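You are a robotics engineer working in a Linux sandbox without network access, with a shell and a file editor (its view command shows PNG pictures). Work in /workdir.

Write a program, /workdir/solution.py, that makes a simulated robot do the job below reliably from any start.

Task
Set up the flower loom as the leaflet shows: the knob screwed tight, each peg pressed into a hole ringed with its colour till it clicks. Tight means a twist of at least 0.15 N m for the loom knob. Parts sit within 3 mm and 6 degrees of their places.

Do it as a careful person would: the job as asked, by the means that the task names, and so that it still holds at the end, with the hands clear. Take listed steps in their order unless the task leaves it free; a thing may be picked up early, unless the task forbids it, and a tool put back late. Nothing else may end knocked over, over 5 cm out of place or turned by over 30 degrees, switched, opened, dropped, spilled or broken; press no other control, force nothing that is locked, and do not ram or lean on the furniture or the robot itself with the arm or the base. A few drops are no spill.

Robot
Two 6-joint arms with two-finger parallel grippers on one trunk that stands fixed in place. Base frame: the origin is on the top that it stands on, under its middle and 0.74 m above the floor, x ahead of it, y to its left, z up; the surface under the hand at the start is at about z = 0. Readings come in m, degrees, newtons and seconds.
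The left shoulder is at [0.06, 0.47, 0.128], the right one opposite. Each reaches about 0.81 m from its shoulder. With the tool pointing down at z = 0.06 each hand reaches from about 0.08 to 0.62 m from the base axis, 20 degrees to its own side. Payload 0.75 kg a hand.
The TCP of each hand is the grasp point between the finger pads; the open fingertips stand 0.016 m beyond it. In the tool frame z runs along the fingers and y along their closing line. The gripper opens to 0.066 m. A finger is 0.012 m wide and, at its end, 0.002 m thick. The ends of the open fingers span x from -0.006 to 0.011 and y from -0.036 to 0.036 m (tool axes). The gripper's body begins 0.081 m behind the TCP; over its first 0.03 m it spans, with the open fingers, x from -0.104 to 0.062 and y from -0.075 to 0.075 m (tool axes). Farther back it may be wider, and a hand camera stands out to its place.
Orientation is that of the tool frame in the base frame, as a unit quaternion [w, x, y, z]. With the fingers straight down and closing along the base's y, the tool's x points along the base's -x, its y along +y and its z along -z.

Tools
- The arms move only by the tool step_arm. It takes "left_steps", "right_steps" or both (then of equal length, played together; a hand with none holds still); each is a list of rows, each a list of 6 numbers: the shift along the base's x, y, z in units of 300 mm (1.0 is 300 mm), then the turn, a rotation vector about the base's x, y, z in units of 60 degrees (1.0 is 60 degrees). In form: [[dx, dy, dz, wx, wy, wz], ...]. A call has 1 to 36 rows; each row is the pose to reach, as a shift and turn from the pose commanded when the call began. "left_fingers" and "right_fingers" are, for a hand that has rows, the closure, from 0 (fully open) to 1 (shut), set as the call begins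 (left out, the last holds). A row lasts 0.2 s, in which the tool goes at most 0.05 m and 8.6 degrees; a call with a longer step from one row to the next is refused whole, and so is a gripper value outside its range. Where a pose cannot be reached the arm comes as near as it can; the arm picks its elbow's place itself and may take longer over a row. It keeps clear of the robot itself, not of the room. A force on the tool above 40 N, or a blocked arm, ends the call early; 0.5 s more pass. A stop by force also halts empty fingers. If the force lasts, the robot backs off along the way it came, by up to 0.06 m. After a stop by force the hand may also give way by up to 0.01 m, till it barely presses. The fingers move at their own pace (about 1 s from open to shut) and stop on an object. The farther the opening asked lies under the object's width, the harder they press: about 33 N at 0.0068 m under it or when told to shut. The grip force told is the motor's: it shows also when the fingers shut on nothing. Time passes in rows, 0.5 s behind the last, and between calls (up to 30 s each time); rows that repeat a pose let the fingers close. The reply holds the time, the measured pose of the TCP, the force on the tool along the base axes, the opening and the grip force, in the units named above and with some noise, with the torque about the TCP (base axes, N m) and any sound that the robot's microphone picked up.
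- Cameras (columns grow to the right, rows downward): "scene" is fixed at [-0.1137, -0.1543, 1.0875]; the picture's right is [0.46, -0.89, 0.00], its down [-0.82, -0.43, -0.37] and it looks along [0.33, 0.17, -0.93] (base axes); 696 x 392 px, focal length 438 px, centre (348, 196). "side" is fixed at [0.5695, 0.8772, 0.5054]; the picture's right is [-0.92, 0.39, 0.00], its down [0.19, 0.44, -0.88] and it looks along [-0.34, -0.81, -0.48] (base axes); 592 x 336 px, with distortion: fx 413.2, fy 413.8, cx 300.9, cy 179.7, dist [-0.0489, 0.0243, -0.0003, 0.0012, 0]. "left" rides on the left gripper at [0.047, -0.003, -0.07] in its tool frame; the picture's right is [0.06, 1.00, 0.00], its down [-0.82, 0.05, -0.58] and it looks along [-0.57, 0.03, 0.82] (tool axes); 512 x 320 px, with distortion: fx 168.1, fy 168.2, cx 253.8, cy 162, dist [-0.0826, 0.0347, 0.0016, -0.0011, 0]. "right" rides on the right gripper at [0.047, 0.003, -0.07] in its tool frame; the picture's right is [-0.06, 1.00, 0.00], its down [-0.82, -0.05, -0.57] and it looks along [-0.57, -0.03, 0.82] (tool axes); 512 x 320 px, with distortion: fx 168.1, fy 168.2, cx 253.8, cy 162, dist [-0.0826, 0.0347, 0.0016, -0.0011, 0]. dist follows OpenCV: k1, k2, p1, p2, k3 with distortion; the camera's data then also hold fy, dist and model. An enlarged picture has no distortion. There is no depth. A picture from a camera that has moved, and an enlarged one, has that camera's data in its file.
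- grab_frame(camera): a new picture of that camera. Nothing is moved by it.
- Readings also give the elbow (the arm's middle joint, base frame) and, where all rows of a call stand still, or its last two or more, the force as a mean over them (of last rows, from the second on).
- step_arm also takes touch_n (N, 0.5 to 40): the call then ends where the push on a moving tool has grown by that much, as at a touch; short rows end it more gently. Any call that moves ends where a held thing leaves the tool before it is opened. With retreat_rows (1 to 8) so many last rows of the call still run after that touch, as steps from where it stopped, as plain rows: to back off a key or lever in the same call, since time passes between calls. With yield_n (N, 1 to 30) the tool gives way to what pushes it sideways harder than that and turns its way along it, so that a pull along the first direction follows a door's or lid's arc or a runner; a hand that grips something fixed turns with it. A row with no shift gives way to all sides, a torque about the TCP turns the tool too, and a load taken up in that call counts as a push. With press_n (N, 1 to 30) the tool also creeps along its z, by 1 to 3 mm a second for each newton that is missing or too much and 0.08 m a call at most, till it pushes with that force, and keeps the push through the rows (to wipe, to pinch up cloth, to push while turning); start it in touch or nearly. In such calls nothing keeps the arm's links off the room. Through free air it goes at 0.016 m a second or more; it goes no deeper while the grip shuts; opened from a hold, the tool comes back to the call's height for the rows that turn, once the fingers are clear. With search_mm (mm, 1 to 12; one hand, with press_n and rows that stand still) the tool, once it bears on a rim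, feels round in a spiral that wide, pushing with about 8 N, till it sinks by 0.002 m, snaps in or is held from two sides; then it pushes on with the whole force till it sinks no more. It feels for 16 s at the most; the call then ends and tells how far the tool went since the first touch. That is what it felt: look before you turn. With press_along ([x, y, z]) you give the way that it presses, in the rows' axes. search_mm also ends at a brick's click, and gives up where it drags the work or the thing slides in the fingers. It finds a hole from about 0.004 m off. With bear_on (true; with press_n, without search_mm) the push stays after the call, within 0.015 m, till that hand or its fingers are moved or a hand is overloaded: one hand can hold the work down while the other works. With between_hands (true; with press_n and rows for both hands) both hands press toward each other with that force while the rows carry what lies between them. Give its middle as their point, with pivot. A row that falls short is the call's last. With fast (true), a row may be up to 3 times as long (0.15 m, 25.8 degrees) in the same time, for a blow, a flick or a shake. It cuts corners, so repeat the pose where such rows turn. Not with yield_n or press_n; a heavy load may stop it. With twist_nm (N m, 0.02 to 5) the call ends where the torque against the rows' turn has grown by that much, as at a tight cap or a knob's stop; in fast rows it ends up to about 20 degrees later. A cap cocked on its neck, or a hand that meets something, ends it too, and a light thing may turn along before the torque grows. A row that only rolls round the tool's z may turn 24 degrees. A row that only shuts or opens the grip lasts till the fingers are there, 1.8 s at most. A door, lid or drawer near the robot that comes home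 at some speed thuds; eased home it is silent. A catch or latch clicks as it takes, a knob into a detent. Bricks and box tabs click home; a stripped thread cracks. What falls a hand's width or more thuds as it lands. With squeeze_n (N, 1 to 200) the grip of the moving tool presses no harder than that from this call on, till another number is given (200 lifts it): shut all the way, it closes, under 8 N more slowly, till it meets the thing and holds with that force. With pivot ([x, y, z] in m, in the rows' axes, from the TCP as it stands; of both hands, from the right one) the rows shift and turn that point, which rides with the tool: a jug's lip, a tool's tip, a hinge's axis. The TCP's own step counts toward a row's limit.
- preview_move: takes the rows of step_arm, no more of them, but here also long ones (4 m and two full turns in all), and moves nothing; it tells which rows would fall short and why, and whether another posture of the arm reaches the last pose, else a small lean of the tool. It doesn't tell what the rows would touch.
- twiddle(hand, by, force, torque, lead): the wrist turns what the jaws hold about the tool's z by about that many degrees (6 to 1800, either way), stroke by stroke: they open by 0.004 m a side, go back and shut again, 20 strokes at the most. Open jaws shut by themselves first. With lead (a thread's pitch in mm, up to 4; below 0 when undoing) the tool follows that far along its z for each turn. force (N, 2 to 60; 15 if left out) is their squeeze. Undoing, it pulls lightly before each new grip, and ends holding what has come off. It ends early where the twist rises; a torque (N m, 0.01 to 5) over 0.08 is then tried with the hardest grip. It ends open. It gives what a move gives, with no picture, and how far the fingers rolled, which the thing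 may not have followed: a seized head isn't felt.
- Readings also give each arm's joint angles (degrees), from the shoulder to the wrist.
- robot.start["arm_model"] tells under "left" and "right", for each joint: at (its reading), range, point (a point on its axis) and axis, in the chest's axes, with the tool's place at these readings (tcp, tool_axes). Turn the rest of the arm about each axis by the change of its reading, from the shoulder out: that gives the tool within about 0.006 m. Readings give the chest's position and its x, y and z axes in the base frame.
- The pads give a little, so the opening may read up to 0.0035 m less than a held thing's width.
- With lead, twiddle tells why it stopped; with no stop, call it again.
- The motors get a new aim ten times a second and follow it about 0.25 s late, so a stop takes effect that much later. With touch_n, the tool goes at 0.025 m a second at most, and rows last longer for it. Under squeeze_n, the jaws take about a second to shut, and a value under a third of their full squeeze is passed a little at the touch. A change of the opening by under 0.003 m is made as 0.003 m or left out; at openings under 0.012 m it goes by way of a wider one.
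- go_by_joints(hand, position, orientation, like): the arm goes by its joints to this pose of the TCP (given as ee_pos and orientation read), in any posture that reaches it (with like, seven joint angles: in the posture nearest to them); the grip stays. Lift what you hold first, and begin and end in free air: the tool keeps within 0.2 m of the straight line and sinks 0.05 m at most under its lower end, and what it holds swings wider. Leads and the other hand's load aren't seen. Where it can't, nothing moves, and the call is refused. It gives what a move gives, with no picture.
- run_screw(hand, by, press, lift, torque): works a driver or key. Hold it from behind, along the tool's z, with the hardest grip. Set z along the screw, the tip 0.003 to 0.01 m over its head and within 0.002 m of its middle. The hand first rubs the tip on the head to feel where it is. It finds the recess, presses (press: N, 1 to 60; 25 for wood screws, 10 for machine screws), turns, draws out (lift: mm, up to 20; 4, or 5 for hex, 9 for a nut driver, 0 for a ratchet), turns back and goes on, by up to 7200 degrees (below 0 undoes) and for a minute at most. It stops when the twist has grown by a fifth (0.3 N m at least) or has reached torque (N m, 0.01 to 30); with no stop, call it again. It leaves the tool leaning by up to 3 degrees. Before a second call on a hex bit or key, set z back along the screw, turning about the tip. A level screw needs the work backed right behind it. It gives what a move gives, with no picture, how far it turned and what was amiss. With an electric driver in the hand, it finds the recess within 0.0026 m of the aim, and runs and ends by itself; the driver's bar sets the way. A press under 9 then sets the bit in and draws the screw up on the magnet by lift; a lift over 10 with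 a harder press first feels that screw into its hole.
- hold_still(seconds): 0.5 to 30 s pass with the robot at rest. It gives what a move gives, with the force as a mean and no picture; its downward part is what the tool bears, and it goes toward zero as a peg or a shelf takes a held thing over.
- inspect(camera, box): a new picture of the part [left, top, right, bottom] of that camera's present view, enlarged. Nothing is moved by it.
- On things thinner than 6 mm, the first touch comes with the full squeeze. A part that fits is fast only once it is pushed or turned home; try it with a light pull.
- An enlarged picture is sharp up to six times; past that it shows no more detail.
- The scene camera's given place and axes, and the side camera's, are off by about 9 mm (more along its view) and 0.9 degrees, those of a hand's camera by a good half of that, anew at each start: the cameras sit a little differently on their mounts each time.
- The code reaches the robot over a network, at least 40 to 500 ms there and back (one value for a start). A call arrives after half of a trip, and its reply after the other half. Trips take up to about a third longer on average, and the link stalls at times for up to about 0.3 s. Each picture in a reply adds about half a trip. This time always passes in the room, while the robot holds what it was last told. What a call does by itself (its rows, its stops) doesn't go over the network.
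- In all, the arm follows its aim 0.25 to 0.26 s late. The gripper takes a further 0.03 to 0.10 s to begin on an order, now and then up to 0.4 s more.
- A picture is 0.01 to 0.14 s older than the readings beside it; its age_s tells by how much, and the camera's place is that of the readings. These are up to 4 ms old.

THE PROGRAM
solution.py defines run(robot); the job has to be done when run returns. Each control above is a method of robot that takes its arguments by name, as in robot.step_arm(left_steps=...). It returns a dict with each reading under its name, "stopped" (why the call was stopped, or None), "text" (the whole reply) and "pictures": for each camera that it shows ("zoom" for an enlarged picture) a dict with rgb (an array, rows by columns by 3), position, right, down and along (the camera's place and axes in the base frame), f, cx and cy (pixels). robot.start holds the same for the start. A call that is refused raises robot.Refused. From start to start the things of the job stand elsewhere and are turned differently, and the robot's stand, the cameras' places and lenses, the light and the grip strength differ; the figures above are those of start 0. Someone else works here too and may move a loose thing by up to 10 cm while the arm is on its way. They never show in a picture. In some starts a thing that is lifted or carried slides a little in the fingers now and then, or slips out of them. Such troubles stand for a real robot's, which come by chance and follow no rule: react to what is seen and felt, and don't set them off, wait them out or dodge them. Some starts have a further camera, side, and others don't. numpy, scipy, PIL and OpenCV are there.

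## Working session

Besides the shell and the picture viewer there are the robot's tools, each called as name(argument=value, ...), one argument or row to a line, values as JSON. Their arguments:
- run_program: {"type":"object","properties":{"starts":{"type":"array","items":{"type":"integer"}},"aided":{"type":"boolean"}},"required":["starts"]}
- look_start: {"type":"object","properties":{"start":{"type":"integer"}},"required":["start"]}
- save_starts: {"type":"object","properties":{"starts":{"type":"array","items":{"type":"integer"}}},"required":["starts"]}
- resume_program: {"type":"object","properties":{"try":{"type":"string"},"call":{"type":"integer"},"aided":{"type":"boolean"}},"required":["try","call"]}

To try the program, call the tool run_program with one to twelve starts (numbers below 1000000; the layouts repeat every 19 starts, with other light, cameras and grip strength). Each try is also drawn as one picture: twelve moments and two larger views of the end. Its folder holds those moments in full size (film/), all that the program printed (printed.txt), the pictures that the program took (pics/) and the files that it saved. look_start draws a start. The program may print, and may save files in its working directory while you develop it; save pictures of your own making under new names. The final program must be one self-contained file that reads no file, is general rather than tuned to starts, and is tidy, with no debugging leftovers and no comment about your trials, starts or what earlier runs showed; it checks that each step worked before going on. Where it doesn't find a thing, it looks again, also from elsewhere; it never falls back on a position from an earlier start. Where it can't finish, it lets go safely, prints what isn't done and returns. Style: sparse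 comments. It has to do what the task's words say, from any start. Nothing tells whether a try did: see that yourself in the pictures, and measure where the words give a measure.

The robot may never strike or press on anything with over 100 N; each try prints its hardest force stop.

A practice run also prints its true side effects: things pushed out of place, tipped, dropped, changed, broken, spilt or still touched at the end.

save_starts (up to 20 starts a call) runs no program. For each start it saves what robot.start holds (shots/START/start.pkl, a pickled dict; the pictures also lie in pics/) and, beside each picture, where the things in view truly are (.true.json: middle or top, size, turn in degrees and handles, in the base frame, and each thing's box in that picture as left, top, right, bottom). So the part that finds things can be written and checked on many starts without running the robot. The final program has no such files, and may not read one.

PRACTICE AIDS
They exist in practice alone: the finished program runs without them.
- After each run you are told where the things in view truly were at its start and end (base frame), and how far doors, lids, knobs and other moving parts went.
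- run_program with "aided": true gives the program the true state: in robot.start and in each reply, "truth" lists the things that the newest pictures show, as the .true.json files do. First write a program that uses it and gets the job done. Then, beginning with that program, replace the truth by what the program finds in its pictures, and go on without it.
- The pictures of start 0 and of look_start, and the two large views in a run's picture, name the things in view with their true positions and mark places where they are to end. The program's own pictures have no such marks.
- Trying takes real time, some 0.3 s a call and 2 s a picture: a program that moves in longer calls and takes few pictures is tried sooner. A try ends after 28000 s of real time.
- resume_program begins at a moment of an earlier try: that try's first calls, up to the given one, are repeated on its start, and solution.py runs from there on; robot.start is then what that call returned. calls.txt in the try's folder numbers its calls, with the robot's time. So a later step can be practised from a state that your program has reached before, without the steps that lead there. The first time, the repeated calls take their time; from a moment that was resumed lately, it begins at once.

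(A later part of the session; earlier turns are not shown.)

```bash
cd /workdir && cat src/d_arm.py src/e_room.py
```

```text
# ---------------------------------------------------------------- arms

JOINTS = [0, 1, 3, 4, 5, 6]
OPEN = 66 * MM
TIP = np.array([3, 0, 15]) * MM
AHEAD = 10 * DEG


def hand_balls():
    """The shut hand as balls in the tool frame: place, radius and the side of the finger that each rides on."""
    balls = []
    for side, z in itertools.product((1, -1), np.r_[15:-9:-2, -13:-62:-7]):
        r = 0 if z > -10 else 5
        low, high = np.interp(-z, [-15, 0, 20, 60], [-2.5, -7.5, -15, -28]), np.interp(-z, [-15, 0, 20, 60], [8.5, 11.5, 16.5, 28])
        inner, outer = .14 * (15 - z), 1.7 + .47 * (15 - z)
        for x in np.linspace(low + r, high - r, int((high - low) / (3 + r)) + 1):
            balls += [(x, side * y, z, r, side) for y in (inner + r, outer - r)]
    balls += [(x, y, -88, 20, 0) for x in (-12, 12) for y in range(-60, 61, 20)]
    balls += [(x, 0, z, 20, 0) for x in (28, 44) for z in (-88, -100)]
    balls += [(x, y, z, 20, 0) for x in (-40, -60, -80, -100) for y in (-6, 6) for z in (-106, -128)]
    balls += [(0, 0, z, 35, 0) for z in range(-125, -230, -25)]
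    return np.array(balls) * [MM, MM, MM, MM, 1]


HAND = hand_balls()
HAND_BODY = np.r_[np.flatnonzero(HAND[:, 2] < -20 * MM), len(HAND) + np.arange(11)]


def hand_at(T, opening):
    places = HAND[:, :3] + np.outer(HAND[:, 4], [0, opening / 2, 0])
    return np.c_[apply(T, places), HAND[:, 3]]


class Arm:
    """Poses and `q` are calibrated ones; `aim` is the command, in the motors' own angles."""

    STIFFNESS = np.array([43, 265, 227, 10.4, 37, 10.4])

    def __init__(self, robot, name):
        self.robot, self.name = robot, name
        start, model = robot.start, robot.start['arm_model'][name]
        chest = np.array(start['chest position'])
        self.zero = np.radians(model['at'])[JOINTS]
        self.limits = np.radians(model['range'])[JOINTS]
        self.points = np.array(model['point'])[JOINTS] + chest
        self.axes = np.array([unit(model['axis'][j]) for j in JOINTS])
        x, _, z = model['tool_axes']
        self.home = pose(axes(x, z), model['tcp'] + chest)
        self.shoulder = self.points[1]
        self.side = np.sign(self.shoulder[1])
        self.lens = start['pictures'][name]
        self.given_mount = inv(self.home) @ camera_pose(self.lens)
        self.mount = self.given_mount.copy()
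        self.offset = np.zeros(6)
        self.aim = self.zero.copy()
        self.slack = np.zeros(6)
        self.bias = np.zeros(6)
        self.held, self.grip = None, np.eye(4)
        self.tint = (0, 0)
        self.heard, self.gripping = '', False
        self.adrift, self.parked = True, False
        self.read(start)

    def chain(self, q):
        T, points, spin = np.eye(4), [], []
        for p, a, angle in zip(self.points, self.axes, q - self.zero):
            points.append(T[:3, :3] @ p + T[:3, 3])
            spin.append(T[:3, :3] @ a)
            R = rot(a * angle)
            T = T @ pose(R, p - R @ p)
        return T @ self.home, np.array(points), np.array(spin)

    def fk(self, q):
        return self.chain(q)[0]

    def jacobian(self, q):
        T, points, spin = self.chain(q)
        return T, np.vstack([np.cross(spin, T[:3, 3] - points).T, spin.T])

    def ik(self, T, margin=6 * DEG):
        """The posture with the elbow up and the wrist bent down, or None."""
        upper, fore = self.points[2] - self.shoulder, self.points[4] - self.points[2]
        a, b = dist(upper, 0), dist(fore, 0)
        wrist = T[:3, 3] - dist(self.home[:3, 3], self.points[4]) * T[:3, 2] - self.shoulder
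        span = dist(wrist, 0)
        if not .1 < span < (a + b) * (1 - margin / 15):
            return None
        rise = np.arcsin(wrist[2] / span)
        high = rise + np.arccos((a * a + span * span - b * b) / (2 * a * span))
        low = rise - np.arccos((b * b + span * span - a * a) / (2 * b * span))
        bearing = np.arctan2(wrist[1], wrist[0])
        lift = np.arctan2(upper[2], upper[:2] @ unit(fore[:2])) - high
        forearm = rot(UP * bearing) @ rot([0, -low, 0])
        z, x = T[:3, 2] @ forearm, T[:3, 0] @ forearm
        roll, bend = np.arctan2(-z[1], -z[2]), np.arccos(np.clip(z[0], -1, 1))
        x = x @ rot([-roll, 0, 0]) @ rot([0, bend, 0])
        q = np.array([bearing * self.axes[0, 2], self.zero[1] + lift, self.zero[2] + np.arcsin(fore[2] / b) - low - lift,
                      roll * self.axes[3] @ -unit(fore), bend, np.arctan2(x[1], -x[2]) * self.axes[5] @ self.home[:3, 2]])
        inside = (q > self.limits[:, 0] + margin) & (q < self.limits[:, 1] - margin)
        return q if inside.all() and bend > 3 * margin and abs(roll) < 130 * DEG else None

    def polished(self, q, T):
        F, J = self.jacobian(q)
        return q + np.linalg.solve(J, difference(T, F))

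    def balls(self, q, opening=None):
        T, joints, _ = self.chain(q)
        links = np.vstack([np.linspace(joints[1], joints[2], 7), np.linspace(joints[2], joints[4], 7)])[3:]
        load = self.held.balls(T @ self.grip) if self.held else np.zeros((0, 4))
        return np.vstack([hand_at(T, self.width if opening is None else opening), np.c_[links, np.where(dist(links, joints[2]) < .02, 55, 35) * MM], load])

    def refined(self, q, T):
        """Joint readings sharpened by a pose reading."""
        F, J = self.jacobian(q)
        weight = 1 / np.r_[[.12 * MM] * 3, [.06 * DEG] * 3]
        A = np.vstack([J * weight[:, None], np.eye(6) / (.06 * DEG)])
        return q + np.linalg.lstsq(A, np.r_[difference(T, F) * weight, np.zeros(6)], rcond=None)[0]

    def read(self, reply):
        get = lambda key: reply[f'{self.name}_{key}']
        T = pose(quaternion_matrix(get('orientation')), get('ee_pos'))
        self.motors = self.refined(np.radians(get('joint angles'))[JOINTS], T)
        self.width, self.force = get('gripper_width'), np.array(get('ft_force'))
        self.twist = -T[:3, 2] @ get('ft_torque')
        self.reply = self.listen(reply)

    def listen(self, reply):
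        self.heard += ' '.join(line for line in reply.get('text', '').splitlines() if line.startswith('heard'))
        return reply

    @property
    def q(self):
        return self.motors + self.offset

    @property
    def T(self):
        return self.fk(self.q)

    def stretch(self, q):
        return dist(self.chain(q)[1][4, :2], self.shoulder[:2])

    def sag(self, q):
        """Where the joints rest, beside their command, but for friction."""
        return np.array([0, 2.2 * self.stretch(q), .5, 0, 0, 0]) * DEG + self.bias

    def friction(self, q):
        return np.array([.11, .25 + self.stretch(q), .35, .15, .15, .15]) * DEG

    @property
    def goal(self):
        """The posture in which the present command should leave a free arm."""
        return self.aim + self.sag(self.aim) - self.slack + self.offset

    def anchor(self):
        """Rows are relative to the last command; this makes that command a known one."""
        self.bias = np.zeros(6)
        self.aim = self.motors - self.sag(self.motors)
        T = self.fk(self.aim)
        self.read(self.robot.go_by_joints(hand=self.name, position=T[:3, 3].tolist(), orientation=quaternion(T).tolist()))
        self.slack = np.clip(self.aim + self.sag(self.aim) - self.motors, -self.friction(self.aim), self.friction(self.aim))
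        self.adrift = False

    def lose_track(self):
        """After a stop the command is the pose at which the arm was then."""
        self.bias, self.slack, self.adrift = np.zeros(6), np.zeros(6), True
        self.aim = self.motors - self.sag(self.motors) * (.5 if self.reply['stopped'] else 1)

    def play(self, aims, opening=None, **options):
        if opening is not None:
            options[f'{self.name}_fingers'], self.gripping = float(np.clip(1 - opening / OPEN, 0, 1)), opening == 0
        for k in range(0, len(aims), 36):
            part, before = aims[k:k + 36], self.fk(self.aim)
            rows = [(difference(self.fk(q), before) / np.repeat([.3, 60 * DEG], 3)).tolist() for q in part]
            self.read(self.robot.step_arm(**{f'{self.name}_steps': rows}, **options))
            if self.reply['stopped'] or 'out of reach' in self.reply['text']:
                self.lose_track()
                raise Stopped(f'the {self.name} arm was stopped: {self.reply["stopped"] or "out of reach"}')
            band = self.friction(part[-1])
            for aim in part:
                self.aim, self.slack = aim, np.clip(self.slack + aim - self.aim, -band, band)
        return self.reply

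    def follow(self, postures, speed=.2, rest=2, **options):
        """Runs through postures with a soft start and end, leading each joint by its friction."""
        path = np.array([self.goal, *postures])
        fine = np.concatenate([np.linspace(a, b, 6, endpoint=False) for a, b in zip(path, path[1:])] + [path[-1:]])
        poses = [self.fk(q) for q in fine]
        steps = np.array([difference(b, a) for a, b in zip(poses, poses[1:])])
        turn_rate = min(34, 10 + 150 * speed) * DEG
        seconds = np.maximum(dist(steps[:, :3], 0) / min(speed, .17), dist(steps[:, 3:], 0) / turn_rate)
        clock = np.r_[0, np.cumsum(np.maximum(seconds, np.abs(np.diff(fine, axis=0)).max(1) / (50 * DEG)) + 1e-9)]
        n = int(np.ceil(clock[-1] / .2))
        pace = np.ones(1) if n < 2 else np.r_[.5, np.ones(n - 1), .5]
        ticks = np.r_[0, np.cumsum(pace)] / pace.sum() * clock[-1]
        marks = np.array([np.interp(ticks, clock, column) for column in fine.T]).T - self.offset
        aims, slack = [self.aim], self.slack
        for before, q in zip(marks, marks[1:]):
            band = self.friction(q)
            slack = np.clip(slack + (q - before) * band / (.12 * DEG), -band, band)
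            aim = q - self.sag(q) + slack
            step = difference(self.fk(aim), self.fk(aims[-1]))
            aims += [(aims[-1] + aim) / 2] * int(dist(step[:3], 0) > .047 or dist(step[3:], 0) > 8 * DEG) + [aim]
        return self.play(aims[1:] + aims[-1:] * rest, **options)

    def straight(self, T, q=None):
        start = self.fk(self.goal if q is None else q)
        d = difference(T, start)
        n = int(max(dist(d[:3], 0) / .012, dist(d[3:], 0) / (8 * DEG))) + 1
        poses = [nudged(start, d * k / n) for k in range(1, n + 1)]
        postures = [self.ik(P, margin=DEG) for P in poses]
        if any(q is None for q in postures):
            return None
        return [self.polished(q, P) for q, P in zip(postures, poses)]

    def line(self, T, speed=.1, **options):
        postures = self.straight(T)
        if postures is None:
            raise Failed(f'the {self.name} hand cannot reach {np.round(T[:3, 3], 3)}')
        return self.follow(postures, speed, **options)

    def stiffness(self):
        """Along the tool's z, in N/m."""
        T, J = self.jacobian(self.q)
        return T[:3, 2] @ np.linalg.solve(J[:3] / self.STIFFNESS @ J[:3].T, T[:3, 2])

    def creep(self, T):
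        """A line along the tool's z that may meet something: the stiffer the arm is here, the slower."""
        with suppress(Stopped):
            self.line(T, np.clip(50 / self.stiffness(), .005, .025), touch_n=22)

    def miss(self, T, point=TIP):
        return apply(inv(T) @ self.T, point) - point

    def glide(self, T, speed=.04, **options):
        """A slow line through free air; what the joints fall short by is made up for in the next moves."""
        self.line(T, speed, **options)
        self.bias = self.bias + .6 * (self.q - self.goal)

    def line_up(self, T, way, across, point=TIP):
        """Comes along `way` to T, and comes again while a point of the tool ends out of line."""
        for attempt in range(4):
            if attempt:
                self.line(shifted(T, -way * 10 * MM), .06, rest=1)
            self.glide(T)
            if dist(np.cross(apply(self.T, point) - apply(T, point), way), 0) < across * (1 + attempt / 5):
                return

    def lean(self, q, force, rest=2, rocking=0.):
        """Commands the posture q with so much more as makes the soft joints push with that force."""
        F, J = self.jacobian(q)
        q = q + J.T @ np.r_[force, np.cross(F[:3, :3] @ TIP, force)] / self.STIFFNESS
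        sways = [q + np.eye(6)[4] * rocking * way for way in (1, -1) if rocking]
        return self.follow(sways + [q], .015 if rocking else .03, rest)

    def press(self, T, force):
        """Pushes down to T, rocking a little so that nothing jams; True if something clicked."""
        with suppress(Stopped):
            self.lean(self.polished(self.ik(T, DEG), T), -force * UP, 3, .7 * DEG)
        note('  press', force, (self.T - T)[:3, 3] * 1e3, self.force, self.width * 1e3, self.heard)
        return 'snap' in self.heard

    def roll(self, angle, step=15 * DEG, rest=2):
        """Turns the tool about its own z, by the last joint alone."""
        n, turn = int(abs(angle) / step) + 1, np.eye(6)[5] * angle * np.sign(self.axes[5] @ self.home[:3, 2])
        self.play([self.aim + turn * k / n for k in [*range(1, n + 1)] + [n] * rest])

    def fingers(self, opening, **options):
        rows = 2 + int(5 * abs(opening - self.width) / OPEN)
        return self.play([self.aim] * rows, opening, **options)

    def viewpoint(self, target, R, distance):
        """The pose with orientation R from which the target shows clear of the fingers."""
        return pose(R, target - R @ (np.array([-np.sin(AHEAD), 0, np.cos(AHEAD)]) * distance + self.mount[:3, 3]))

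    def look(self, point=None, radius=None, box=None):
        """An enlarged picture of a ball of that radius, of a box, or the whole view."""
        size = np.array(self.lens['rgb'].shape[1::-1], float)
        middle, half = size / 2, size / 2
        if point is not None:
            c = apply(inv(self.T @ self.mount), point)
            depth = max(c[2], .02)
            n = c[:2] / depth
            k1, k2 = self.lens.get('dist', [0, 0])[:2]
            middle = n * (1 + k1 * (n @ n) + k2 * (n @ n) ** 2) * self.lens['f'] + [self.lens['cx'], self.lens['cy']]
            half = size / size[1] * np.clip(radius / depth * self.lens['f'] * (1 + n @ n / 2), size[1] / 12, size[1] / 2)
            middle = np.clip(middle, half, size - half)
        box = np.r_[middle - half, middle + half] if box is None else np.tile(size, 2) * box
        picture = self.listen(self.robot.inspect(camera=self.name, box=np.round(box).astype(int).tolist()))['pictures']['zoom']
        self.motors = self.refined(self.motors, camera_pose(picture) @ inv(self.given_mount))
        view = View(picture, self.T @ self.mount, self, self.motors.copy())
        view.balance(self.tint)
        fingers = hand_at(self.T, self.width)[:, :3]
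        for side in (1, -1):
            view.hidden |= view.hull(fingers[(HAND[:, 4] == side) & (HAND[:, 2] > -45 * MM)])
        grow = int(1.6 * MM * view.scale(self.T[:3, 3])) | 1
        view.hidden = cv2.dilate(view.hidden, np.ones((grow, grow)))
        return view

    def placed(self, view):
        view.T = self.fk(view.q + self.offset) @ self.mount
        return view


# ---------------------------------------------------------------- obstacles and paths

class Block:
    """A box, or with `bore` a tube along z, given by its middle and half sizes."""

    def __init__(self, T, half, bore=None):
        self.back, self.half, self.bore = inv(T), np.array(half), bore
        self.middle, self.size = T[:3, 3], dist(half, 0)

    def gaps(self, points):
        d = np.abs(apply(self.back, points))
        if self.bore is None:
            d -= self.half
        else:
            out = np.hypot(d[:, 0], d[:, 1])
            d = np.c_[np.maximum(out - self.half[0], self.bore - out if self.bore else -1), d[:, 2] - self.half[1]]
        return dist(np.maximum(d, 0), 0) + np.minimum(d.max(1), 0)


def tube(T, radius, low, high, bore=0.):
    return Block(T @ flat(0, 0, (low + high) / 2, 0), (radius, (high - low) / 2), bore)


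def box(T, low, high):
    return Block(T @ pose(p=np.add(low, high) / 2), np.subtract(high, low) / 2)


def base_blocks(T):
    dowels = [tube(T @ pose(p=p), 3 * MM, 0, 38 * MM) for p in polar(75 * MM, np.radians([22.5, 112.5, 202.5, 292.5]))]
    return [box(T, (-PLATE, -PLATE, 0), (PLATE, PLATE, PLATE_TOP)), tube(T, 11 * MM, 0, 40 * MM), tube(T, 4 * MM, 0, STUD_TOP)] + dowels


def tray_blocks(T):
    bars = [box(T, np.array([x - 11, -83, 0]) * MM, np.array([x + 11, 83, 18]) * MM) for x in (-22, 22)]
    return [box(T, np.array([-41, -105, -10]) * MM, np.array([249, 105, 6]) * MM)] + bars


def clearances(balls, blocks):
    middle = balls[:, :3].mean(0)
    reach = (dist(balls[:, :3], middle) + balls[:, 3]).max() + .04
    return np.array([(b.gaps(balls[:, :3]) - balls[:, 3]).min() if dist(b.middle, middle) < reach + b.size else .04 for b in blocks])


def clearance(balls, blocks):
    return clearances(balls, blocks).min(initial=.04)


def thinned(balls):
    return balls[(balls[:, 3] > 5 * MM) | (np.arange(len(balls)) % 7 == 0)]


def between(a, b):
    return (cdist(a[:, :3], b[:, :3]) - a[:, 3:] - b[:, 3]).min()


def route(arm, q, blocks, other):
    """Postures that lead clear of everything from where the arm is to q, or None."""
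    start, other = arm.goal, thinned(other.balls(other.q))

    def room(postures):
        balls = np.vstack([thinned(arm.balls(p)) for p in postures])
        return np.r_[clearances(balls, blocks), between(balls, other) - 5 * MM]

    ends = room([start, q])
    margins = np.minimum(.02, np.minimum(.8 * ends, ends) - MM)

    def free(a, b):
        n = int(np.abs(b - a)[:5].sum() / (3 * DEG) + abs(b - a)[5] / (8 * DEG)) + 2
        return all((room(part) >= margins).all() for part in np.array_split(np.linspace(a, b, n + 1)[1:], max(1, n // 6)))

    def raised(p, height):
        T = arm.fk(p)
        out = T[:3, 3] - arm.shoulder
        inward = -unit(out * [1, 1, 0]) * np.clip(dist(out[:2], 0) - .42, 0, .1) * height / .1
        return arm.ik(shifted(T, UP * height + inward), margin=2 * DEG)

    def detours():
        for a, b in ((0, 0), (.05, 0), (0, .05), (.05, .05), (.11, .11)):
            yield [raised(start, a)] * (a > 0) + [raised(q, b)] * (b > 0)
        rng = np.random.default_rng(0)
        for k in range(250):
            middle = start + (q - start) * rng.uniform(.2, .8) + rng.normal(size=6) * [12, 12, 12, 10, 10, 25] * DEG * (1 + k / 100)
            middle = arm.ik(shifted(arm.fk(middle), UP * .05))
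            yield [raised(start, .04)] * (k % 2) + [middle] + [raised(q, .04)] * (k // 2 % 2)

    for vias in detours():
        path = [start, *vias, q]
        if all(p is not None for p in vias) and all(map(free, path, path[1:])):
            return path[1:]
    return None
```

```bash
cd /workdir && cat src/h_job.py src/k_run.py
```

```text
# ---------------------------------------------------------------- what is where

# Places of the hand, with its turn and its lean, from which an arm sees its half of the table.
SURVEYS = [[(.06, .21, -40, 0), (.22, .3, 15, 12), (.29, .23, -10, 0), (.39, .33, 10, 0), (.5, .27, -10, 0)],
           [(.02, .19, -70, 0), (.14, .1, -50, 0), (.24, .26, 30, 15), (.33, .46, 40, 10), (.33, .2, -30, 0),
            (.45, .45, 20, 0), (.43, .12, -30, 0), (.52, .3, 0, -10)]]


class Bench:
    """Keeps track of the things on the table, and moves the hands clear of them."""

    def __init__(self, robot):
        self.robot = robot
        self.arms = [Arm(robot, name) for name in ('left', 'right')]
        self.scene_camera = np.array(robot.start['pictures']['scene']['position'])
        self.chance = np.random.default_rng(0)
        self.base = self.leaflet = self.knob = None
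        self.trays, self.wheels, self.pegs = [], {}, []
        self.mounted, self.seated, self.known_meetings = [], {}, {}
        self.strokes, self.setbacks, self.unsure = 0, 0, True
        self.calibrated = self.tight = self.checked = False

    def other(self, arm):
        return self.arms[arm is self.arms[0]]

    def by_reach(self, point):
        return sorted(self.arms, key=lambda arm: dist(point[:2], arm.shoulder[:2]))

    def things(self):
        things = [*self.wheels.values(), self.knob, *self.pegs, *self.seated.values()]
        return [thing for thing in things if thing and all(thing is not arm.held for arm in self.arms)]

    def grounds(self):
        """The table and what stands firm on it."""
        blocks = [box(np.eye(4), (-1, -1, -.1), (1, 1, 0))] + [block for T in self.trays for block in tray_blocks(T)]
        return blocks + (base_blocks(self.base) if self.base is not None else [])

    def stands(self):
        """The robot's own fixed parts, with the berth that it gives them."""
        eye = self.scene_camera
        feet = [tube(flat(*arm.shoulder[:2], 0, 0), r, 0, top) for arm in self.arms for r, top in ((.113, .093), (.056, .157))]
        return feet + [tube(np.eye(4), .05, 0, .3), tube(pose(axes([1, 0, 0], eye)), .05, 0, dist(eye, 0))]

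    def room(self):
        I = np.eye(4)
        x, low, high = self.leaflet or (.48, -.3, .3)
        blocks = [box(I, (.7, -1, 0), (1, 1, 1)), box(I, (-1, -1, 0), (1, -.63, 1)), box(I, (.5, -1, .52), (1, 1, 1)),
                  box(pose(rot([0, -55 * DEG, 0]), (x - 4 * MM, 0, 0)), (0, low - 4 * MM, -.2), (.4, high + 4 * MM, 0))]
        return blocks + [box(I, (-.2, -.6, 0), (.7, .6, .08))] * (self.base is None)

    def obstacles(self, but=None):
        return self.room() + self.stands() + self.grounds() + [block for thing in self.things() if thing is not but for block in thing.blocks()]

    def fits(self, arm, T, margin, blocks):
        """The posture for a pose, if it is within reach and clear."""
        q = arm.ik(T)
        return q if q is not None and clearance(thinned(arm.balls(q)), blocks) > margin else None

    def move(self, arm, T, alone=False, **options):
        q, other = arm.ik(T, margin=2 * DEG), self.other(arm)
        if q is None:
            raise Failed(f'the {arm.name} hand cannot reach {np.round(T[:3, 3], 3)}')
        if arm.adrift:
            arm.anchor()
        if not (alone or other.held or other.parked) and between(thinned(arm.balls(q)), thinned(other.balls(other.q))) < .08:
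            self.park(other)
        path = route(arm, arm.polished(q, T), self.obstacles(), other)
        if path is None:
            raise Failed(f'no way for the {arm.name} hand to {np.round(T[:3, 3], 3)}')
        arm.bias, arm.parked = arm.bias * 0, False
        arm.follow(path, **options)

    def park(self, arm):
        if not arm.parked:
            self.move(arm, pose(rot(UP * -20 * DEG * arm.side) @ DOWN, (.28, .36 * arm.side, .19)), alone=True)
            arm.parked = True

    def view_from(self, arm, point, radius, bearing, tilt, distance, yaws=(0, 45, -45, 90, -90, 135, -135)):
        """A picture of a place, from a camera about that far towards that bearing; None if there is no room."""
        ray, blocks = -polar(np.sin(tilt), bearing, np.cos(tilt)), self.obstacles()
        facing = np.arctan2(*(point - arm.shoulder)[1::-1])
        options = []
        for yaw in yaws:
            R = axes(-polar(1, facing + yaw * DEG), ray) @ rot([0, AHEAD, 0])
            T = arm.viewpoint(point, R, distance)
            q = self.fits(arm, T, .02, blocks)
            if q is not None:
                options.append((np.abs(q - arm.q).max() + abs(yaw) / 100, T))
        if not options:
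            return None
        self.move(arm, min(options, key=lambda option: option[0])[1], opening=OPEN, rest=3)
        return arm.look(point, radius)

    def views_round(self, arm, point, radius, count, tilt, distance):
        facing, views = np.arctan2(*(point - arm.shoulder)[1::-1]), []
        for k in range(count):
            for swing, slant in itertools.product((0, .5, -.5, 1, -1), (tilt, tilt * 1.5, tilt * 2.2)):
                view = self.view_from(arm, point, radius, facing + np.pi + (k - (count - 1) / 2) * 2 + swing * (1 if k else -1), slant, distance)
                if view:
                    views.append(view)
                    break
        if len(views) < 2:
            raise Failed(f'the {arm.name} hand has no room to look at {np.round(point, 2)}')
        return views

    def survey(self, arm, places, tips=None, spread=0.):
        views, blocks = [], self.obstacles()
        for x, y, yaw, lean in places:
            R = rot([0, lean * DEG, 0]) @ rot(UP * yaw * DEG * arm.side) @ DOWN
            poses = (pose(R, (x, y * arm.side, .235) + self.chance.uniform(-1, 1, 3) * [1, 1, .3] * (spread + k * 3 * MM)) for k in range(20))
            for T in itertools.islice((T for T in poses if self.fits(arm, T, .015, blocks) is not None), 1):
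                self.move(arm, T, opening=OPEN, rest=3)
                views += [arm.look(box=(left, 0, left + .45, .45)) for left in (.11, .44)]
                if tips is not None:
                    tips.append(arm.look(apply(arm.T, CORNER), 34 * MM))
        self.move(arm, pose(rot([-25 * DEG * arm.side, 0, 0]) @ rot(UP * -80 * DEG * arm.side) @ DOWN, (.3, .13 * arm.side, .25)), rest=3)
        views.append(arm.look(box=(.2, 0, .8, .6)))
        self.park(arm)
        return views

    def sight(self, arm, wheel):
        """The wheel's rims from where the hand is, as a list of none or one sighting."""
        thing = self.wheels[wheel]
        for radius in (wheel.radius + .025, wheel.radius + .11):
            view = arm.look(thing.middle, radius)
            found = wheel.match(view, thing.middle[2], yaw_of(thing.T))
            if found:
                if dist(found[0][:3, 3], thing.middle) > .04:
                    thing.T = found[0]
                return [(wheel, view, *found[1:])]
        return []

    def orbit(self, arm, wheel, count):
        """Sightings of a wheel from well spread postures."""
        sightings, blocks = [], self.obstacles()
        for k, yaw in enumerate(np.linspace(-105, 105, count) * DEG):
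            middle = self.wheels[wheel].middle
            facing = np.arctan2(*(middle - arm.shoulder)[1::-1])
            for swing, distance in itertools.product(np.array([0, 1, -1, 2, -2, 3]) * .9, (.28, .24) if k % 2 else (.21, .25)):
                T = arm.viewpoint(middle, rot(polar(24 * DEG, k * 2.4 + swing)) @ rot(UP * (facing + yaw)) @ DOWN, distance)
                if self.fits(arm, T, .025, blocks) is not None:
                    self.move(arm, T, rest=4)
                    sightings += self.sight(arm, wheel)
                    break
        self.park(arm)
        return sightings

    def find_wheels(self, views):
        for wheel in (RING, DISC):
            if self.wheels.get(wheel) not in self.mounted:
                found = [match for match in (wheel.match(view, 20 * MM) for view in views) if match]
                if not found:
                    raise Lost(f'the {wheel.name} was not found')
                self.wheels[wheel] = Thing(wheel, max(found, key=lambda match: len(match[1]))[0])

    def prepare(self):
        """Looks the table over, and learns how the arms and their cameras differ from their readings."""
        for arm in self.arms:
            self.park(arm)
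        views, self.tips = [], []
        for arm in self.arms:
            close = []
            own = self.survey(arm, SURVEYS[0], close)
            arm.tint, px = table_tint(own), fingertips(close)
            for view in own:
                view.balance(arm.tint)
            views += own
            self.tips += [(close[0], arm.width, px)] * (px is not None)
        for attempt in range(3):
            try:
                self.find_wheels(views)
                self.sightings = [s for wheel, thing in self.wheels.items() for s in self.orbit(self.by_reach(thing.middle)[0], wheel, 10)]
                self.poses = {wheel: thing.T for wheel, thing in self.wheels.items()}
                misses = calibrate(self.arms, self.poses, self.sightings, self.tips)
                self.sightings = [s for s, miss in zip(self.sightings, misses) if miss < .6]
                if all(sum(view.arm is arm for _, view, _, _ in self.sightings) >= 8 for arm in self.arms):
                    return self.join_arms(views)
            except Failed:
                pass
            views = [view for arm in self.arms for view in self.survey(arm, SURVEYS[1 - attempt % 2])]
        raise Failed('the ring and the disc were not seen well enough')

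    def join_arms(self, views):
        """Sets the offsets of the two first joints so that both arms see the base in one place."""
        own = [[arm.placed(view) for view in views if view.arm is arm] for arm in self.arms]
        base = find_base(views, [T for T in map(find_tray, own, (1, -1)) if T is not None])
        if base is None:
            raise Failed('the base was not found')
        seen = [fit_base(base, part, MM)[0] for part in own]
        swing = [np.r_[np.cross(arm.axes[0], T[:3, 3] - arm.shoulder)[:2], PLATE * arm.axes[0, 2]] for arm, T in zip(self.arms, seen)]
        gap = difference(*seen)[[0, 1, 5]] * [1, 1, PLATE]
        turns = np.linalg.lstsq(np.r_[np.c_[-swing[0], swing[1]], .03 * np.eye(2)], np.r_[gap, 0, 0], rcond=None)[0]
        note('join', difference(*seen) / np.repeat([MM, DEG], 3), turns / DEG, (gap - np.c_[-swing[0], swing[1]] @ turns) * 1e3)
        for arm, turn in zip(self.arms, turns):
            arm.offset[0] += turn
        return [view.arm.placed(view) for view in views]

    def shift_loom(self, change):
        self.base = change @ self.base
        for thing in self.mounted + list(self.seated.values()):
            thing.T = change @ thing.T

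    def place_base(self, base):
        """Takes a new pose of the base, whose sides look alike, with all that sits on it."""
        if self.base is None:
            self.base = base
        yaw = yaw_of(self.base) + wrap(yaw_of(base) - yaw_of(self.base), np.pi / 2)
        self.shift_loom(flat(*base[:3, 3], yaw) @ inv(self.base))

    def peg_shots(self, views, colour, others=()):
        """The views and their masks of that colour, without the leaflet, the rims, the pegs in place and any others."""
        shots = []
        for view in views:
            mask, alike = view.mask(colour), leaflet_cover(view, self.leaflet)
            for wheel, thing in self.wheels.items():
                for hole in apply(thing.T, wheel.holes[wheel.tints == colour]):
                    if view.shows(hole, -60):
                        alike |= view.hull(hole + polar(RIM + 3 * MM, np.arange(12) * np.pi / 6))
            for peg in [*self.seated.values(), *others]:
                if peg.colour == colour and view.shows(peg.middle, -100):
                    alike |= grown(PEG.cover(view, peg.T), (MM if peg in others else 4 * MM) * view.scale(peg.middle))
            shots.append((view.without(alike & grown(mask, 3)), mask & ~alike))
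        return shots

    def take_stock(self, views):
        trays = [find_tray([view for view in views if view.arm is arm], arm.side) for arm in self.arms]
        self.trays = max([T for T in trays if T is not None], self.trays, key=len)
        self.leaflet = find_leaflet(views) or (.48, -.3, .3)
        base = find_base(views, self.trays)
        if base is not None and (self.base is None or dist(base[:3, 3], self.base[:3, 3]) < .15):
            self.place_base(base)
        if self.base is None:
            raise Lost('the base was not found')
        self.find_wheels(views)
        if self.knob not in self.mounted:
            skip = [leaflet_cover(view, self.leaflet) | view.hull(apply(self.base, polar(.02, np.arange(6))) + UP * np.tile([[.03], [.075]], (3, 1)))
                    | np.bitwise_or.reduce([grown(wheel.cover(view, thing.T), 5) for wheel, thing in self.wheels.items()]) for view in views]
            T = find_knob(views, skip)
            self.knob = None if T is None else Thing(KNOB, T)
        self.pegs = [Thing(PEG, T, colour) for colour in COLOURS for T in find_pegs(self.peg_shots(views, colour), (.02, .02, MM, 1, .04))]


# ---------------------------------------------------------------- the job

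class Job(Pegger):
    def missing(self):
        count = lambda colour: sum(peg.colour == colour for peg in [*self.pegs, *self.seated.values()])
        return self.knob is None or any(count(colour) < 4 for colour in COLOURS)

    def look_round(self):
        """Takes stock of the table; looks from more places while something is missing."""
        before, spread = self.pegs, .025 * self.calibrated
        views = [] if self.calibrated else self.prepare()
        self.calibrated = True
        for places in SURVEYS:
            if not views or places is not SURVEYS[0]:
                views += [view for arm in self.arms for view in self.survey(arm, places, spread=spread)]
            try:
                self.take_stock(views)
                if self.mounted:
                    arm = self.by_reach(self.base[:3, 3])[0]
                    self.study_loom(arm)
                    if self.missing():
                        self.study_pegs(arm, self.base[:3, 3] + UP * WHEEL_TOP, .13)
            except Lost:
                if places is SURVEYS[-1]:
                    raise
                continue
            if not self.missing():
                break
        for peg in self.pegs:
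            peg.inherit(before)
        note('stock', [sum(p.colour == c for p in self.pegs) for c in COLOURS], self.knob and self.knob.middle * 1e3)
        self.unsure = False

    def check_pegs(self):
        views = self.study_loom(self.by_reach(self.base[:3, 3])[0])
        for hole in list(self.seated):
            self.check_peg(hole, views)
        self.checked = True

    def steps(self, presses=3):
        """What is still to do, in the leaflet's order; a peg that does not click is pressed so many times."""
        steps = [(f'put on the {wheel.name}', self.mount_wheel, wheel) for wheel in (RING, DISC) if self.wheels.get(wheel) not in self.mounted]
        steps += [('put on the knob', self.set_knob)] * (self.knob not in self.mounted)
        steps += [('screw the knob tight', self.tighten_knob)] * (not self.tight)
        for colour in COLOURS:
            own = [(hole, peg) for hole, peg in self.seated.items() if peg.colour == colour]
            steps += [(f'make {colour} peg {k + 1} click', self.press_home, hole)
                      for k, (hole, peg) in enumerate(own) if not peg.clicked and peg.presses < presses]
            steps += [(f'press in {colour} peg {k + 1}', self.fit_peg, colour) for k in range(len(own), 4)]
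        return steps + [('check the pegs', self.check_pegs)] * (not self.checked)

    def put_back(self, arm):
        if arm.held.part is PEG:
            return self.lay_down(arm)
        T = arm.held.T @ inv(arm.grip)
        self.move(arm, shifted(T, UP * .05), speed=.1)
        arm.glide(shifted(T, UP * .015))
        arm.line(T, .03)
        self.release(arm, 44 * MM)

    def set_down_here(self, arm):
        """Lowers the hand till it meets something, and lets go."""
        T = arm.T
        while arm.T[2, 3] < T[2, 3] + 7 * MM and T[2, 3] > .02 and arm.straight(shifted(T, -UP * 8 * MM)):
            T = shifted(T, -UP * 8 * MM)
            arm.line(T, .04)
        self.release(arm, min(arm.width + 14 * MM, OPEN))

    def regrip(self, arm):
        arm.fingers(0)
        self.check_hold(arm)

    def withdraw(self, arm):
        if arm.gripping and not arm.held:
            arm.fingers(min(arm.width + 12 * MM, OPEN), squeeze_n=200)
        ways = [shifted(arm.T, UP * .04), backed(arm.T, .04)]
        for T in ways if arm.held else ways[::-1]:
            if not arm.parked and arm.straight(T):
                return arm.line(T, .06)

    def attempt(self, name, action, *what):
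        try:
            action(*what)
            return True
        except Exception as trouble:
            print(f'Could not {name} this time: {trouble}.')
            explain(trouble)
            self.unsure |= isinstance(trouble, Lost)
            return False

    def clear_hands(self):
        """Puts down what the hands hold, and takes them out of the way."""
        for action in (self.regrip, self.withdraw, self.put_back, self.set_down_here, self.park):
            for arm in sorted(self.arms, key=lambda arm: bool(arm.held)):
                if arm.held or action in (self.withdraw, self.park):
                    self.attempt(f'clear the {arm.name} hand', action, arm)

    def work(self):
        attempts = Counter()
        while self.steps():
            step = ('look round', self.look_round) if self.unsure else self.steps()[0]
            name = self.steps()[0][0]
            attempts[name] += 2 if self.unsure else 1
            if attempts[name] > 16:
                break
            note('STEP', step[0])
            self.setbacks = attempts[name] // 2
            if self.attempt(*step):
                checkpoint(self, step[0])
            else:
                self.unsure |= attempts[name] % 5 == 0
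                self.clear_hands()
        self.clear_hands()


def run(robot):
    job = Job(robot)
    job.work()
    undone = [name for name, *_ in job.steps(presses=np.inf)]
    print('Not done: ' + '; '.join(undone) + '.' if undone else 'The loom is set up.')
```

```bash
cd /workdir && cat src/i_steps.py
```

```text
# ---------------------------------------------------------------- ring, disc and knob

# Where to aim, beside the place that was seen, in one attempt after the other.
GROPING = np.vstack([np.zeros((2, 3)), polar(1.3 * MM, np.arange(4) * np.pi / 2), polar(2.4 * MM, np.arange(6) * np.pi / 3)])
KNOB_LOOSE, KNOB_TIGHT = 65 * MM, 58 * MM


class Fitter(Bench):
    def take(self, arm, thing, G, opening, widths, gap=16 * MM, across=1.3 * MM, squeeze=200, lead=True):
        """Goes down from above the grasp G and closes on the thing."""
        if lead:
            arm.glide(backed(G, gap + 10 * MM), .08, opening=opening)
        arm.line_up(backed(G, gap), G[:3, 2], across)
        arm.creep(G)
        if 1.2 * MM < abs(arm.miss(G)[2]) < 3.5 * MM and arm.miss(G)[2] * arm.stiffness() > -6:
            arm.creep(backed(G, np.clip(arm.miss(G)[2], -2.5 * MM, 2.5 * MM)))
        if arm.miss(G)[2] < -1.5 * MM:
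            arm.line(backed(G, -arm.miss(G)[2]), .04)
        before = arm.miss(G)
        if dist(arm.miss(G) * [1, 1, .75], 0) > 4.5 * MM:
            note('take blocked', before * 1e3)
            raise Failed(f'the fingers did not get to the {thing.part.name}')
        arm.fingers(0, squeeze_n=squeeze)
        note('take', thing.part.name, before * 1e3, 'width', arm.width * 1e3, arm.miss(G) * 1e3)
        if not widths[0] * MM < arm.width < widths[1] * MM:
            raise Failed(f'the fingers missed the {thing.part.name}')
        arm.held, arm.grip, arm.clasp = thing, inv(arm.T) @ thing.T, arm.width
        if thing.part in (PEG, KNOB):
            arm.grip[1, 3] -= thing.part.middle(arm.grip)[1]

    def check_hold(self, arm):
        if arm.width < arm.clasp / 2:
            thing, arm.held = arm.held, None
            if thing.part is PEG:
                thing.T = PEG.at(PEG.middle(arm.T @ arm.grip) * [1, 1, 0] + UP * 10 * MM, [1, 0, 0])
            raise (Failed if thing.part is PEG else Lost)(f'the {thing.part.name} slipped out of the {arm.name} hand')

    def release(self, arm, opening, rise=.04):
        thing, arm.held, T = arm.held, None, arm.T
        thing.T = T @ arm.grip
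        arm.follow([arm.q])
        arm.fingers(opening)
        arm.line(backed(T, rise))

    def lower_wheel(self, arm, seat, entry):
        """Lowers the held wheel step by step into its seat. It meets the base at height `entry`."""
        for aside in GROPING[:7]:
            over = lambda height: shifted(seat, rot(UP * yaw_of(arm.T)) @ aside + UP * height) @ inv(arm.grip)
            arm.line_up(over(entry + 4 * MM), -UP, MM, arm.grip[:3, 3])
            for height in np.r_[np.arange(entry - 5 * MM, 0, -7 * MM), -4 * MM]:
                arm.line(over(height), .03)
                note('  set_on', height * 1e3, (arm.T @ arm.grip - seat)[:3, 3] * 1e3, arm.force, arm.heard)
                if (arm.T @ arm.grip - seat)[2, 3] > max(height, 0) + 3 * MM:
                    break
            else:
                return
            arm.line(over(entry + 14 * MM), .06)
            self.check_hold(arm)
        raise Failed(f'the {arm.held.part.name} does not go into its place')

    def trace_wheel(self, wheel, views):
        T = self.wheels[wheel].T
        for found in filter(None, (wheel.match(view, T[2, 3], yaw_of(T)) for view in views)):
            T = found[0]
        level = bool(self.seated)
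        T, seen = wheel.trace(levelled(T) if level else T, views, [.03, .03, 2 * MM, .003, .003, .2] if level else np.repeat([.03, .2], 3), 9 * MM)
        note('studied', wheel.name, T[:3, 3] * 1e3, tilt_of(T) / DEG, yaw_of(T) / DEG)
        if seen.sum() < 3:
            raise Lost(f'the {wheel.name} is not where it was')
        return T

    def study_wheel(self, arm, wheel):
        thing = self.wheels[wheel]
        thing.T = self.trace_wheel(wheel, self.views_round(arm, thing.middle, wheel.radius + .04, 2, 15 * DEG, .23))

    def study_loom(self, arm):
        """Finds the loom anew, as this arm sees it."""
        views = self.views_round(arm, self.base[:3, 3] + UP * PLATE_TOP, .13, 2, 13 * DEG, .24)
        if not self.mounted:
            base, agree = fit_base(self.base, views, MM)
            note('base', arm.name, len(views), base[:3, 3] * 1e3, yaw_of(base) / DEG, agree)
            if agree < .6:
                raise Lost('the base is not where it was')
            self.place_base(base)
            return views
        ring = self.wheels[RING]
        self.shift_loom(self.trace_wheel(RING, views) @ inv(ring.T))
        if self.wheels[DISC] in self.mounted and not self.seated:
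            disc = inv(ring.T) @ self.trace_wheel(DISC, views)
            self.wheels[DISC].T = ring.T @ flat(*disc[:2, 3], 0, yaw_of(disc))
        return views

    def follow_loom(self, view, least=1.5):
        """Corrects the loom's pose by a close view of it."""
        ring, wheels = self.wheels[RING], [thing for thing in self.mounted if thing.part is not KNOB]
        rims = Rims(np.vstack([apply(inv(ring.T) @ thing.T, thing.part.holes) for thing in wheels]),
                    np.concatenate([thing.part.tints for thing in wheels]))
        T, seen = rims.trace(levelled(ring.T), [view], [5 * MM, 5 * MM, 3 * MM, .005, .005, .04], 12 * MM)
        note('follow', difference(T, ring.T) / np.repeat([MM, DEG], 3))
        if seen.sum() < least:
            raise Lost('the loom is not where it was')
        self.shift_loom(T @ inv(ring.T))

    def wheel_in_hand(self, arm):
        self.check_hold(arm)
        wheel = arm.held.part
        view = arm.look((arm.T @ arm.grip)[:3, 3], wheel.radius + (.02 if wheel is RING else .05))
        T, seen = wheel.trace(arm.T @ arm.grip, [view], [3 * MM] * 3 + [.04] * 3, 14 * MM)
        if seen.sum() < 1.4:
            raise Failed(f'the {wheel.name} was not seen in the hand')
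        note('in hand', difference(T, arm.T @ arm.grip) / np.repeat([MM, DEG], 3))
        arm.grip = inv(arm.T) @ T
        return view

    def seat_of(self, wheel, quarter):
        return levelled(self.base @ flat(0, 0, WHEEL_TOP, wheel.turn + quarter * np.pi / 2))

    def plan_wheel(self, arm, wheel):
        """A grip on the wheel, and the quarter turn by which it then goes on the base."""
        thing, plans = self.wheels[wheel], []
        blocks = self.obstacles(thing)
        beside = [block for other in self.things() if other is not thing for block in other.blocks()] + self.room()
        beside += [block for T in self.trays for block in tray_blocks(T)[1:]]
        for yaw, side, lean in itertools.product(np.arange(24) * 15 * DEG, (1, -1) if wheel is RING else (0,), (0, 12 * DEG, 22 * DEG)):
            R = DOWN @ rot([0, lean, 0])
            G = flat(0, 0, 0, yaw) @ pose(R, np.array([0, side * 75, (-11 if side else 3) + 3 * lean]) * MM - R @ TIP)
            q = self.fits(arm, thing.T @ G, -5 * MM, blocks)
            if q is None or arm.straight(shifted(thing.T @ G, UP * .07), q) is None:
                continue
            room = min(clearance(hand_at(thing.T @ G, 44 * MM), beside), 8 * MM)
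            for quarter in range(4):
                ends = [arm.ik(shifted(self.seat_of(wheel, quarter) @ G, UP * h)) for h in (0, .075)]
                if all(end is not None for end in ends) and clearance(thinned(arm.balls(ends[0])), self.room() + self.stands()) > .015:
                    cost = np.abs(q - ends[0]).max() + 3 * (arm.stretch(q) + arm.stretch(ends[0])) + .3 * abs(q[5]) + 6 * lean
                    plans.append((cost - room / (2 * MM), G, quarter))
        if not plans:
            raise Failed(f'the {arm.name} arm cannot carry the {wheel.name} to the base')
        return min(plans, key=lambda plan: plan[0])[1:]

    def mount_wheel(self, wheel):
        thing = self.wheels[wheel]
        arm = self.by_reach(thing.middle)[0]
        self.park(self.other(arm))
        self.study_loom(arm)
        self.study_wheel(arm, wheel)
        G, quarter = self.plan_wheel(arm, wheel)
        self.move(arm, backed(thing.T @ G, .05), opening=44 * MM, rest=3)
        view = arm.look(thing.middle, wheel.radius + .02)
        thing.T, seen = wheel.trace(thing.T, [view], [3 * MM, 3 * MM, MM, .005, .005, .02], 8 * MM)
        if seen.sum() < 2:
            raise Lost(f'the {wheel.name} is not where it was')
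        self.take(arm, thing, thing.T @ G, 44 * MM, (20, 33))
        arm.line(shifted(arm.T, UP * .06), .06)
        self.wheel_in_hand(arm)
        entry = 12 * MM if wheel is RING else STUD_TOP - WHEEL_TOP
        over = lambda height: shifted(self.seat_of(wheel, quarter), UP * height) @ inv(arm.grip)
        self.move(arm, over(.066), speed=.1)
        self.wheel_in_hand(arm)
        arm.glide(over(entry + 16 * MM), .06, rest=3)
        view = self.wheel_in_hand(arm)
        if wheel is DISC:
            self.follow_loom(view, 1)
        seat = self.seat_of(wheel, quarter)
        self.lower_wheel(arm, seat, entry)
        self.release(arm, 44 * MM)
        self.study_wheel(arm, wheel)
        off = difference(thing.T, seat)
        note('seat', off / np.repeat([MM, DEG], 3))
        if dist(off[:2], 0) > 12 * MM or abs(off[2]) > 4 * MM or tilt_of(thing.T) > 2 * DEG:
            raise Lost(f'the {wheel.name} does not lie flat on the base')
        self.base = thing.T @ inv(seat) @ self.base if wheel is RING else self.base
        self.mounted.append(thing)

    def study_knob(self, arm):
        knob = self.knob
        views = self.views_round(arm, knob.middle, .04, 3, 28 * DEG, .15)
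        T, overlap = KNOB.trace(knob.T, [(view, knob_mask(view, knob.middle)) for view in views], (.02, .02, .01, .5, .5), (12 * MM, 5 * MM, 2 * MM))
        note('knob', len(views), KNOB.middle(T) * 1e3, T[:3, 2] * 100, overlap)
        knob.T, sharpness = max((fit_knob(P, views, (.01, .01, .01, .7, .7)) for P in (T, KNOB.at(KNOB.middle(T), -UP))), key=lambda fit: fit[1])
        note('knob', knob.middle * 1e3, knob.T[:3, 2] * 100, sharpness)
        if overlap < .6:
            raise Lost('the knob is not where it was')

    def knob_seat(self, height, yaw=0.):
        """The knob's pose on the stud, with its foot at that height."""
        stud = apply(self.wheels[DISC].T, UP * (height + KNOB.length - WHEEL_TOP))
        return pose(rot(UP * yaw) @ DOWN, stud)

    def plan_knob(self, arm):
        """A grasp of the knob, the opening for it, and the knob's turn on the stud."""
        plans, blocks, seat = [], self.obstacles(self.knob), self.knob_seat(KNOB_LOOSE)
        facing = np.arctan2(*(seat[:3, 3] - arm.shoulder)[1::-1])
        for yaw, depth, lean in itertools.product(np.arange(24) * 15 * DEG, (15 * MM, 11 * MM), (0, 12 * DEG, 22 * DEG)):
            R = rot([0, -lean, 0])
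            G = pose(R, UP * (depth - 5 * MM) - R @ UP * (TIP[2] - 5 * MM))
            T = self.knob.T @ flat(0, 0, 0, yaw) @ G
            q = self.fits(arm, backed(T, .04), 0, blocks)
            ends = [arm.ik(shifted(self.knob_seat(KNOB_LOOSE, facing) @ G, UP * h)) for h in (0, .04)]
            if q is None or arm.ik(T) is None or any(end is None for end in ends):
                continue
            for opening in (42 * MM, 34 * MM):
                room = min(clearance(hand_at(T, opening), blocks), opening / 2 - 14 * MM, 4 * MM)
                plans.append((room / MM + depth / (4 * MM) - .5 * abs(q[5]) + 4 * abs(T[2, 1]) - 8 * lean, yaw, T, opening))
        if not plans:
            raise Failed('the knob is out of reach')
        _, yaw, T, opening = max(plans, key=lambda plan: plan[0])
        self.knob.T = self.knob.T @ flat(0, 0, 0, yaw)
        return T, opening, facing

    def knob_in_hand(self, arm):
        """Looks whether the knob has slid in the fingers."""
        held = arm.T @ arm.grip
        T, _ = fit_knob(held, [arm.look(KNOB.middle(held), .03)], (4 * MM, .3 * MM, 4 * MM, .01, .03))
        note('knob in hand', (inv(held) @ T)[:3, 3] * 1e3, _)
        if 2 * MM < dist(KNOB.middle(T), KNOB.middle(held)) < 9 * MM:
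            arm.grip = inv(arm.T) @ T

    def lower_knob(self, arm, yaw):
        """Feels the held knob onto the stud; where it meets the stud's tip it stays 4 mm higher."""
        for attempt, aside in enumerate(GROPING):
            arm.glide(self.knob_seat(KNOB_LOOSE + .02, yaw) @ inv(arm.grip), rest=3)
            self.check_hold(arm)
            level = self.base[2, 3]
            self.follow_loom(arm.look(self.wheels[DISC].middle, DISC.radius + .02))
            if attempt:
                self.shift_loom(pose(p=UP * (level - self.base[2, 3])))
                self.knob_in_hand(arm)
            T, foot = shifted(self.knob_seat(KNOB_LOOSE, yaw), aside) @ inv(arm.grip), apply(arm.grip, UP * KNOB.length)
            height = lambda: (apply(arm.T, foot) - apply(T, foot))[2]
            arm.line_up(shifted(T, UP * 9 * MM), -UP, .8 * MM, foot)
            arm.line(shifted(T, UP * MM), .03)
            for force in (2, 3, 4):
                arm.press(T, force)
                note('  knob at', (apply(arm.T, foot) - apply(T, foot)) * 1e3)
                if height() < (1.4 + .15 * attempt) * MM:
                    return
        raise Failed('the knob does not go onto the stud')

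    def set_knob(self):
        if self.knob is None:
            raise Lost('the knob was not found')
        arm = self.by_reach(self.knob.middle)[0]
        self.study_loom(arm)
        self.study_knob(arm)
        G, opening, yaw = self.plan_knob(arm)
        self.move(arm, backed(G, .04), opening=opening, rest=3)
        view = arm.look(self.knob.middle, .04)
        if KNOB.overlap(self.knob.T, [(view, knob_mask(view, self.knob.middle))]) < .5:
            raise Lost('the knob is not where it was')
        self.take(arm, self.knob, G, opening, (21, 31), gap=19 * MM)
        arm.line(shifted(arm.T, UP * .05), .06)
        self.move(arm, shifted(self.knob_seat(KNOB_LOOSE, yaw), UP * .04) @ inv(arm.grip), speed=.1)
        self.lower_knob(arm, yaw)
        self.release(arm, 42 * MM)
        self.knob.T, self.strokes = self.knob_seat(KNOB_LOOSE), 0
        self.mounted.append(self.knob)

    def wrench(self, arm):
        """Grips the knob hard and turns on till the pads slip; returns the twist that it bore."""
        arm.fingers(0, squeeze_n=200)
        arm.lean(arm.q, -3 * UP)
        twists, peak = [], 0
        while len(twists) < (7 if peak > .1 else 3) and peak < .3:
            arm.roll(5 * DEG, 3 * DEG, rest=0)
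            twists.append(arm.twist)
            peak = sum(sorted(twists)[-3:]) / 3
        note('wrench', np.array(twists) * 100, arm.heard)
        return peak

    def reach_for_knob(self, arm, yaw):
        """Brings the open fingers round the knob on the stud; returns the hand's pose."""
        grasp = lambda: self.knob_seat(KNOB_TIGHT, yaw) @ pose(p=UP * (10 * MM - TIP[2]))
        self.move(arm, backed(grasp(), .045), opening=40 * MM, rest=3)
        view = arm.look(self.wheels[DISC].middle, DISC.radius + .02)
        self.follow_loom(view)
        if KNOB.overlap(self.knob.T, [(view, knob_mask(view, self.knob.middle))]) < .4:
            self.mounted.remove(self.knob)
            raise Lost('the knob is not on the stud')
        arm.glide(backed(grasp(), .032))
        arm.line_up(backed(grasp(), .022), -UP, MM)
        return grasp()

    def tighten_knob(self):
        """Runs the knob down with a grip so light that it slips before the loom turns, then tightens it."""
        arm, stroke = self.by_reach(self.knob.middle)[0], 240 * DEG
        yaw = np.arctan2(*(self.knob.middle - arm.shoulder)[1::-1]) + stroke / 2
        G = self.reach_for_knob(arm, yaw)
        for _ in range(18):
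            self.strokes += 1
            try:
                if dist(arm.miss(G), 0) > 2 * MM:
                    arm.glide(G)
                arm.fingers(0, squeeze_n=min(max(self.strokes / 2 - 2, 4.5), 8))
                arm.roll(stroke)
                note('stroke', self.strokes, arm.width * 1e3, (arm.T - G)[:3, 3] * 1e3, arm.twist)
                self.tight = self.strokes > 8 and self.wrench(arm) > .22
                arm.fingers(40 * MM, squeeze_n=200)
            except Stopped:
                arm.fingers(40 * MM, squeeze_n=200)
                arm.line(shifted(arm.T, UP * .04))
                G = self.reach_for_knob(arm, yaw)
                continue
            if self.tight:
                arm.line(shifted(arm.T, UP * .04))
                self.knob.T = self.knob_seat(KNOB_TIGHT)
                return self.study_loom(arm)
            arm.roll(difference(G, arm.fk(arm.goal))[3:] @ G[:3, 2] % -(2 * np.pi), 20 * DEG)
        raise Failed('the knob does not get tight')
```

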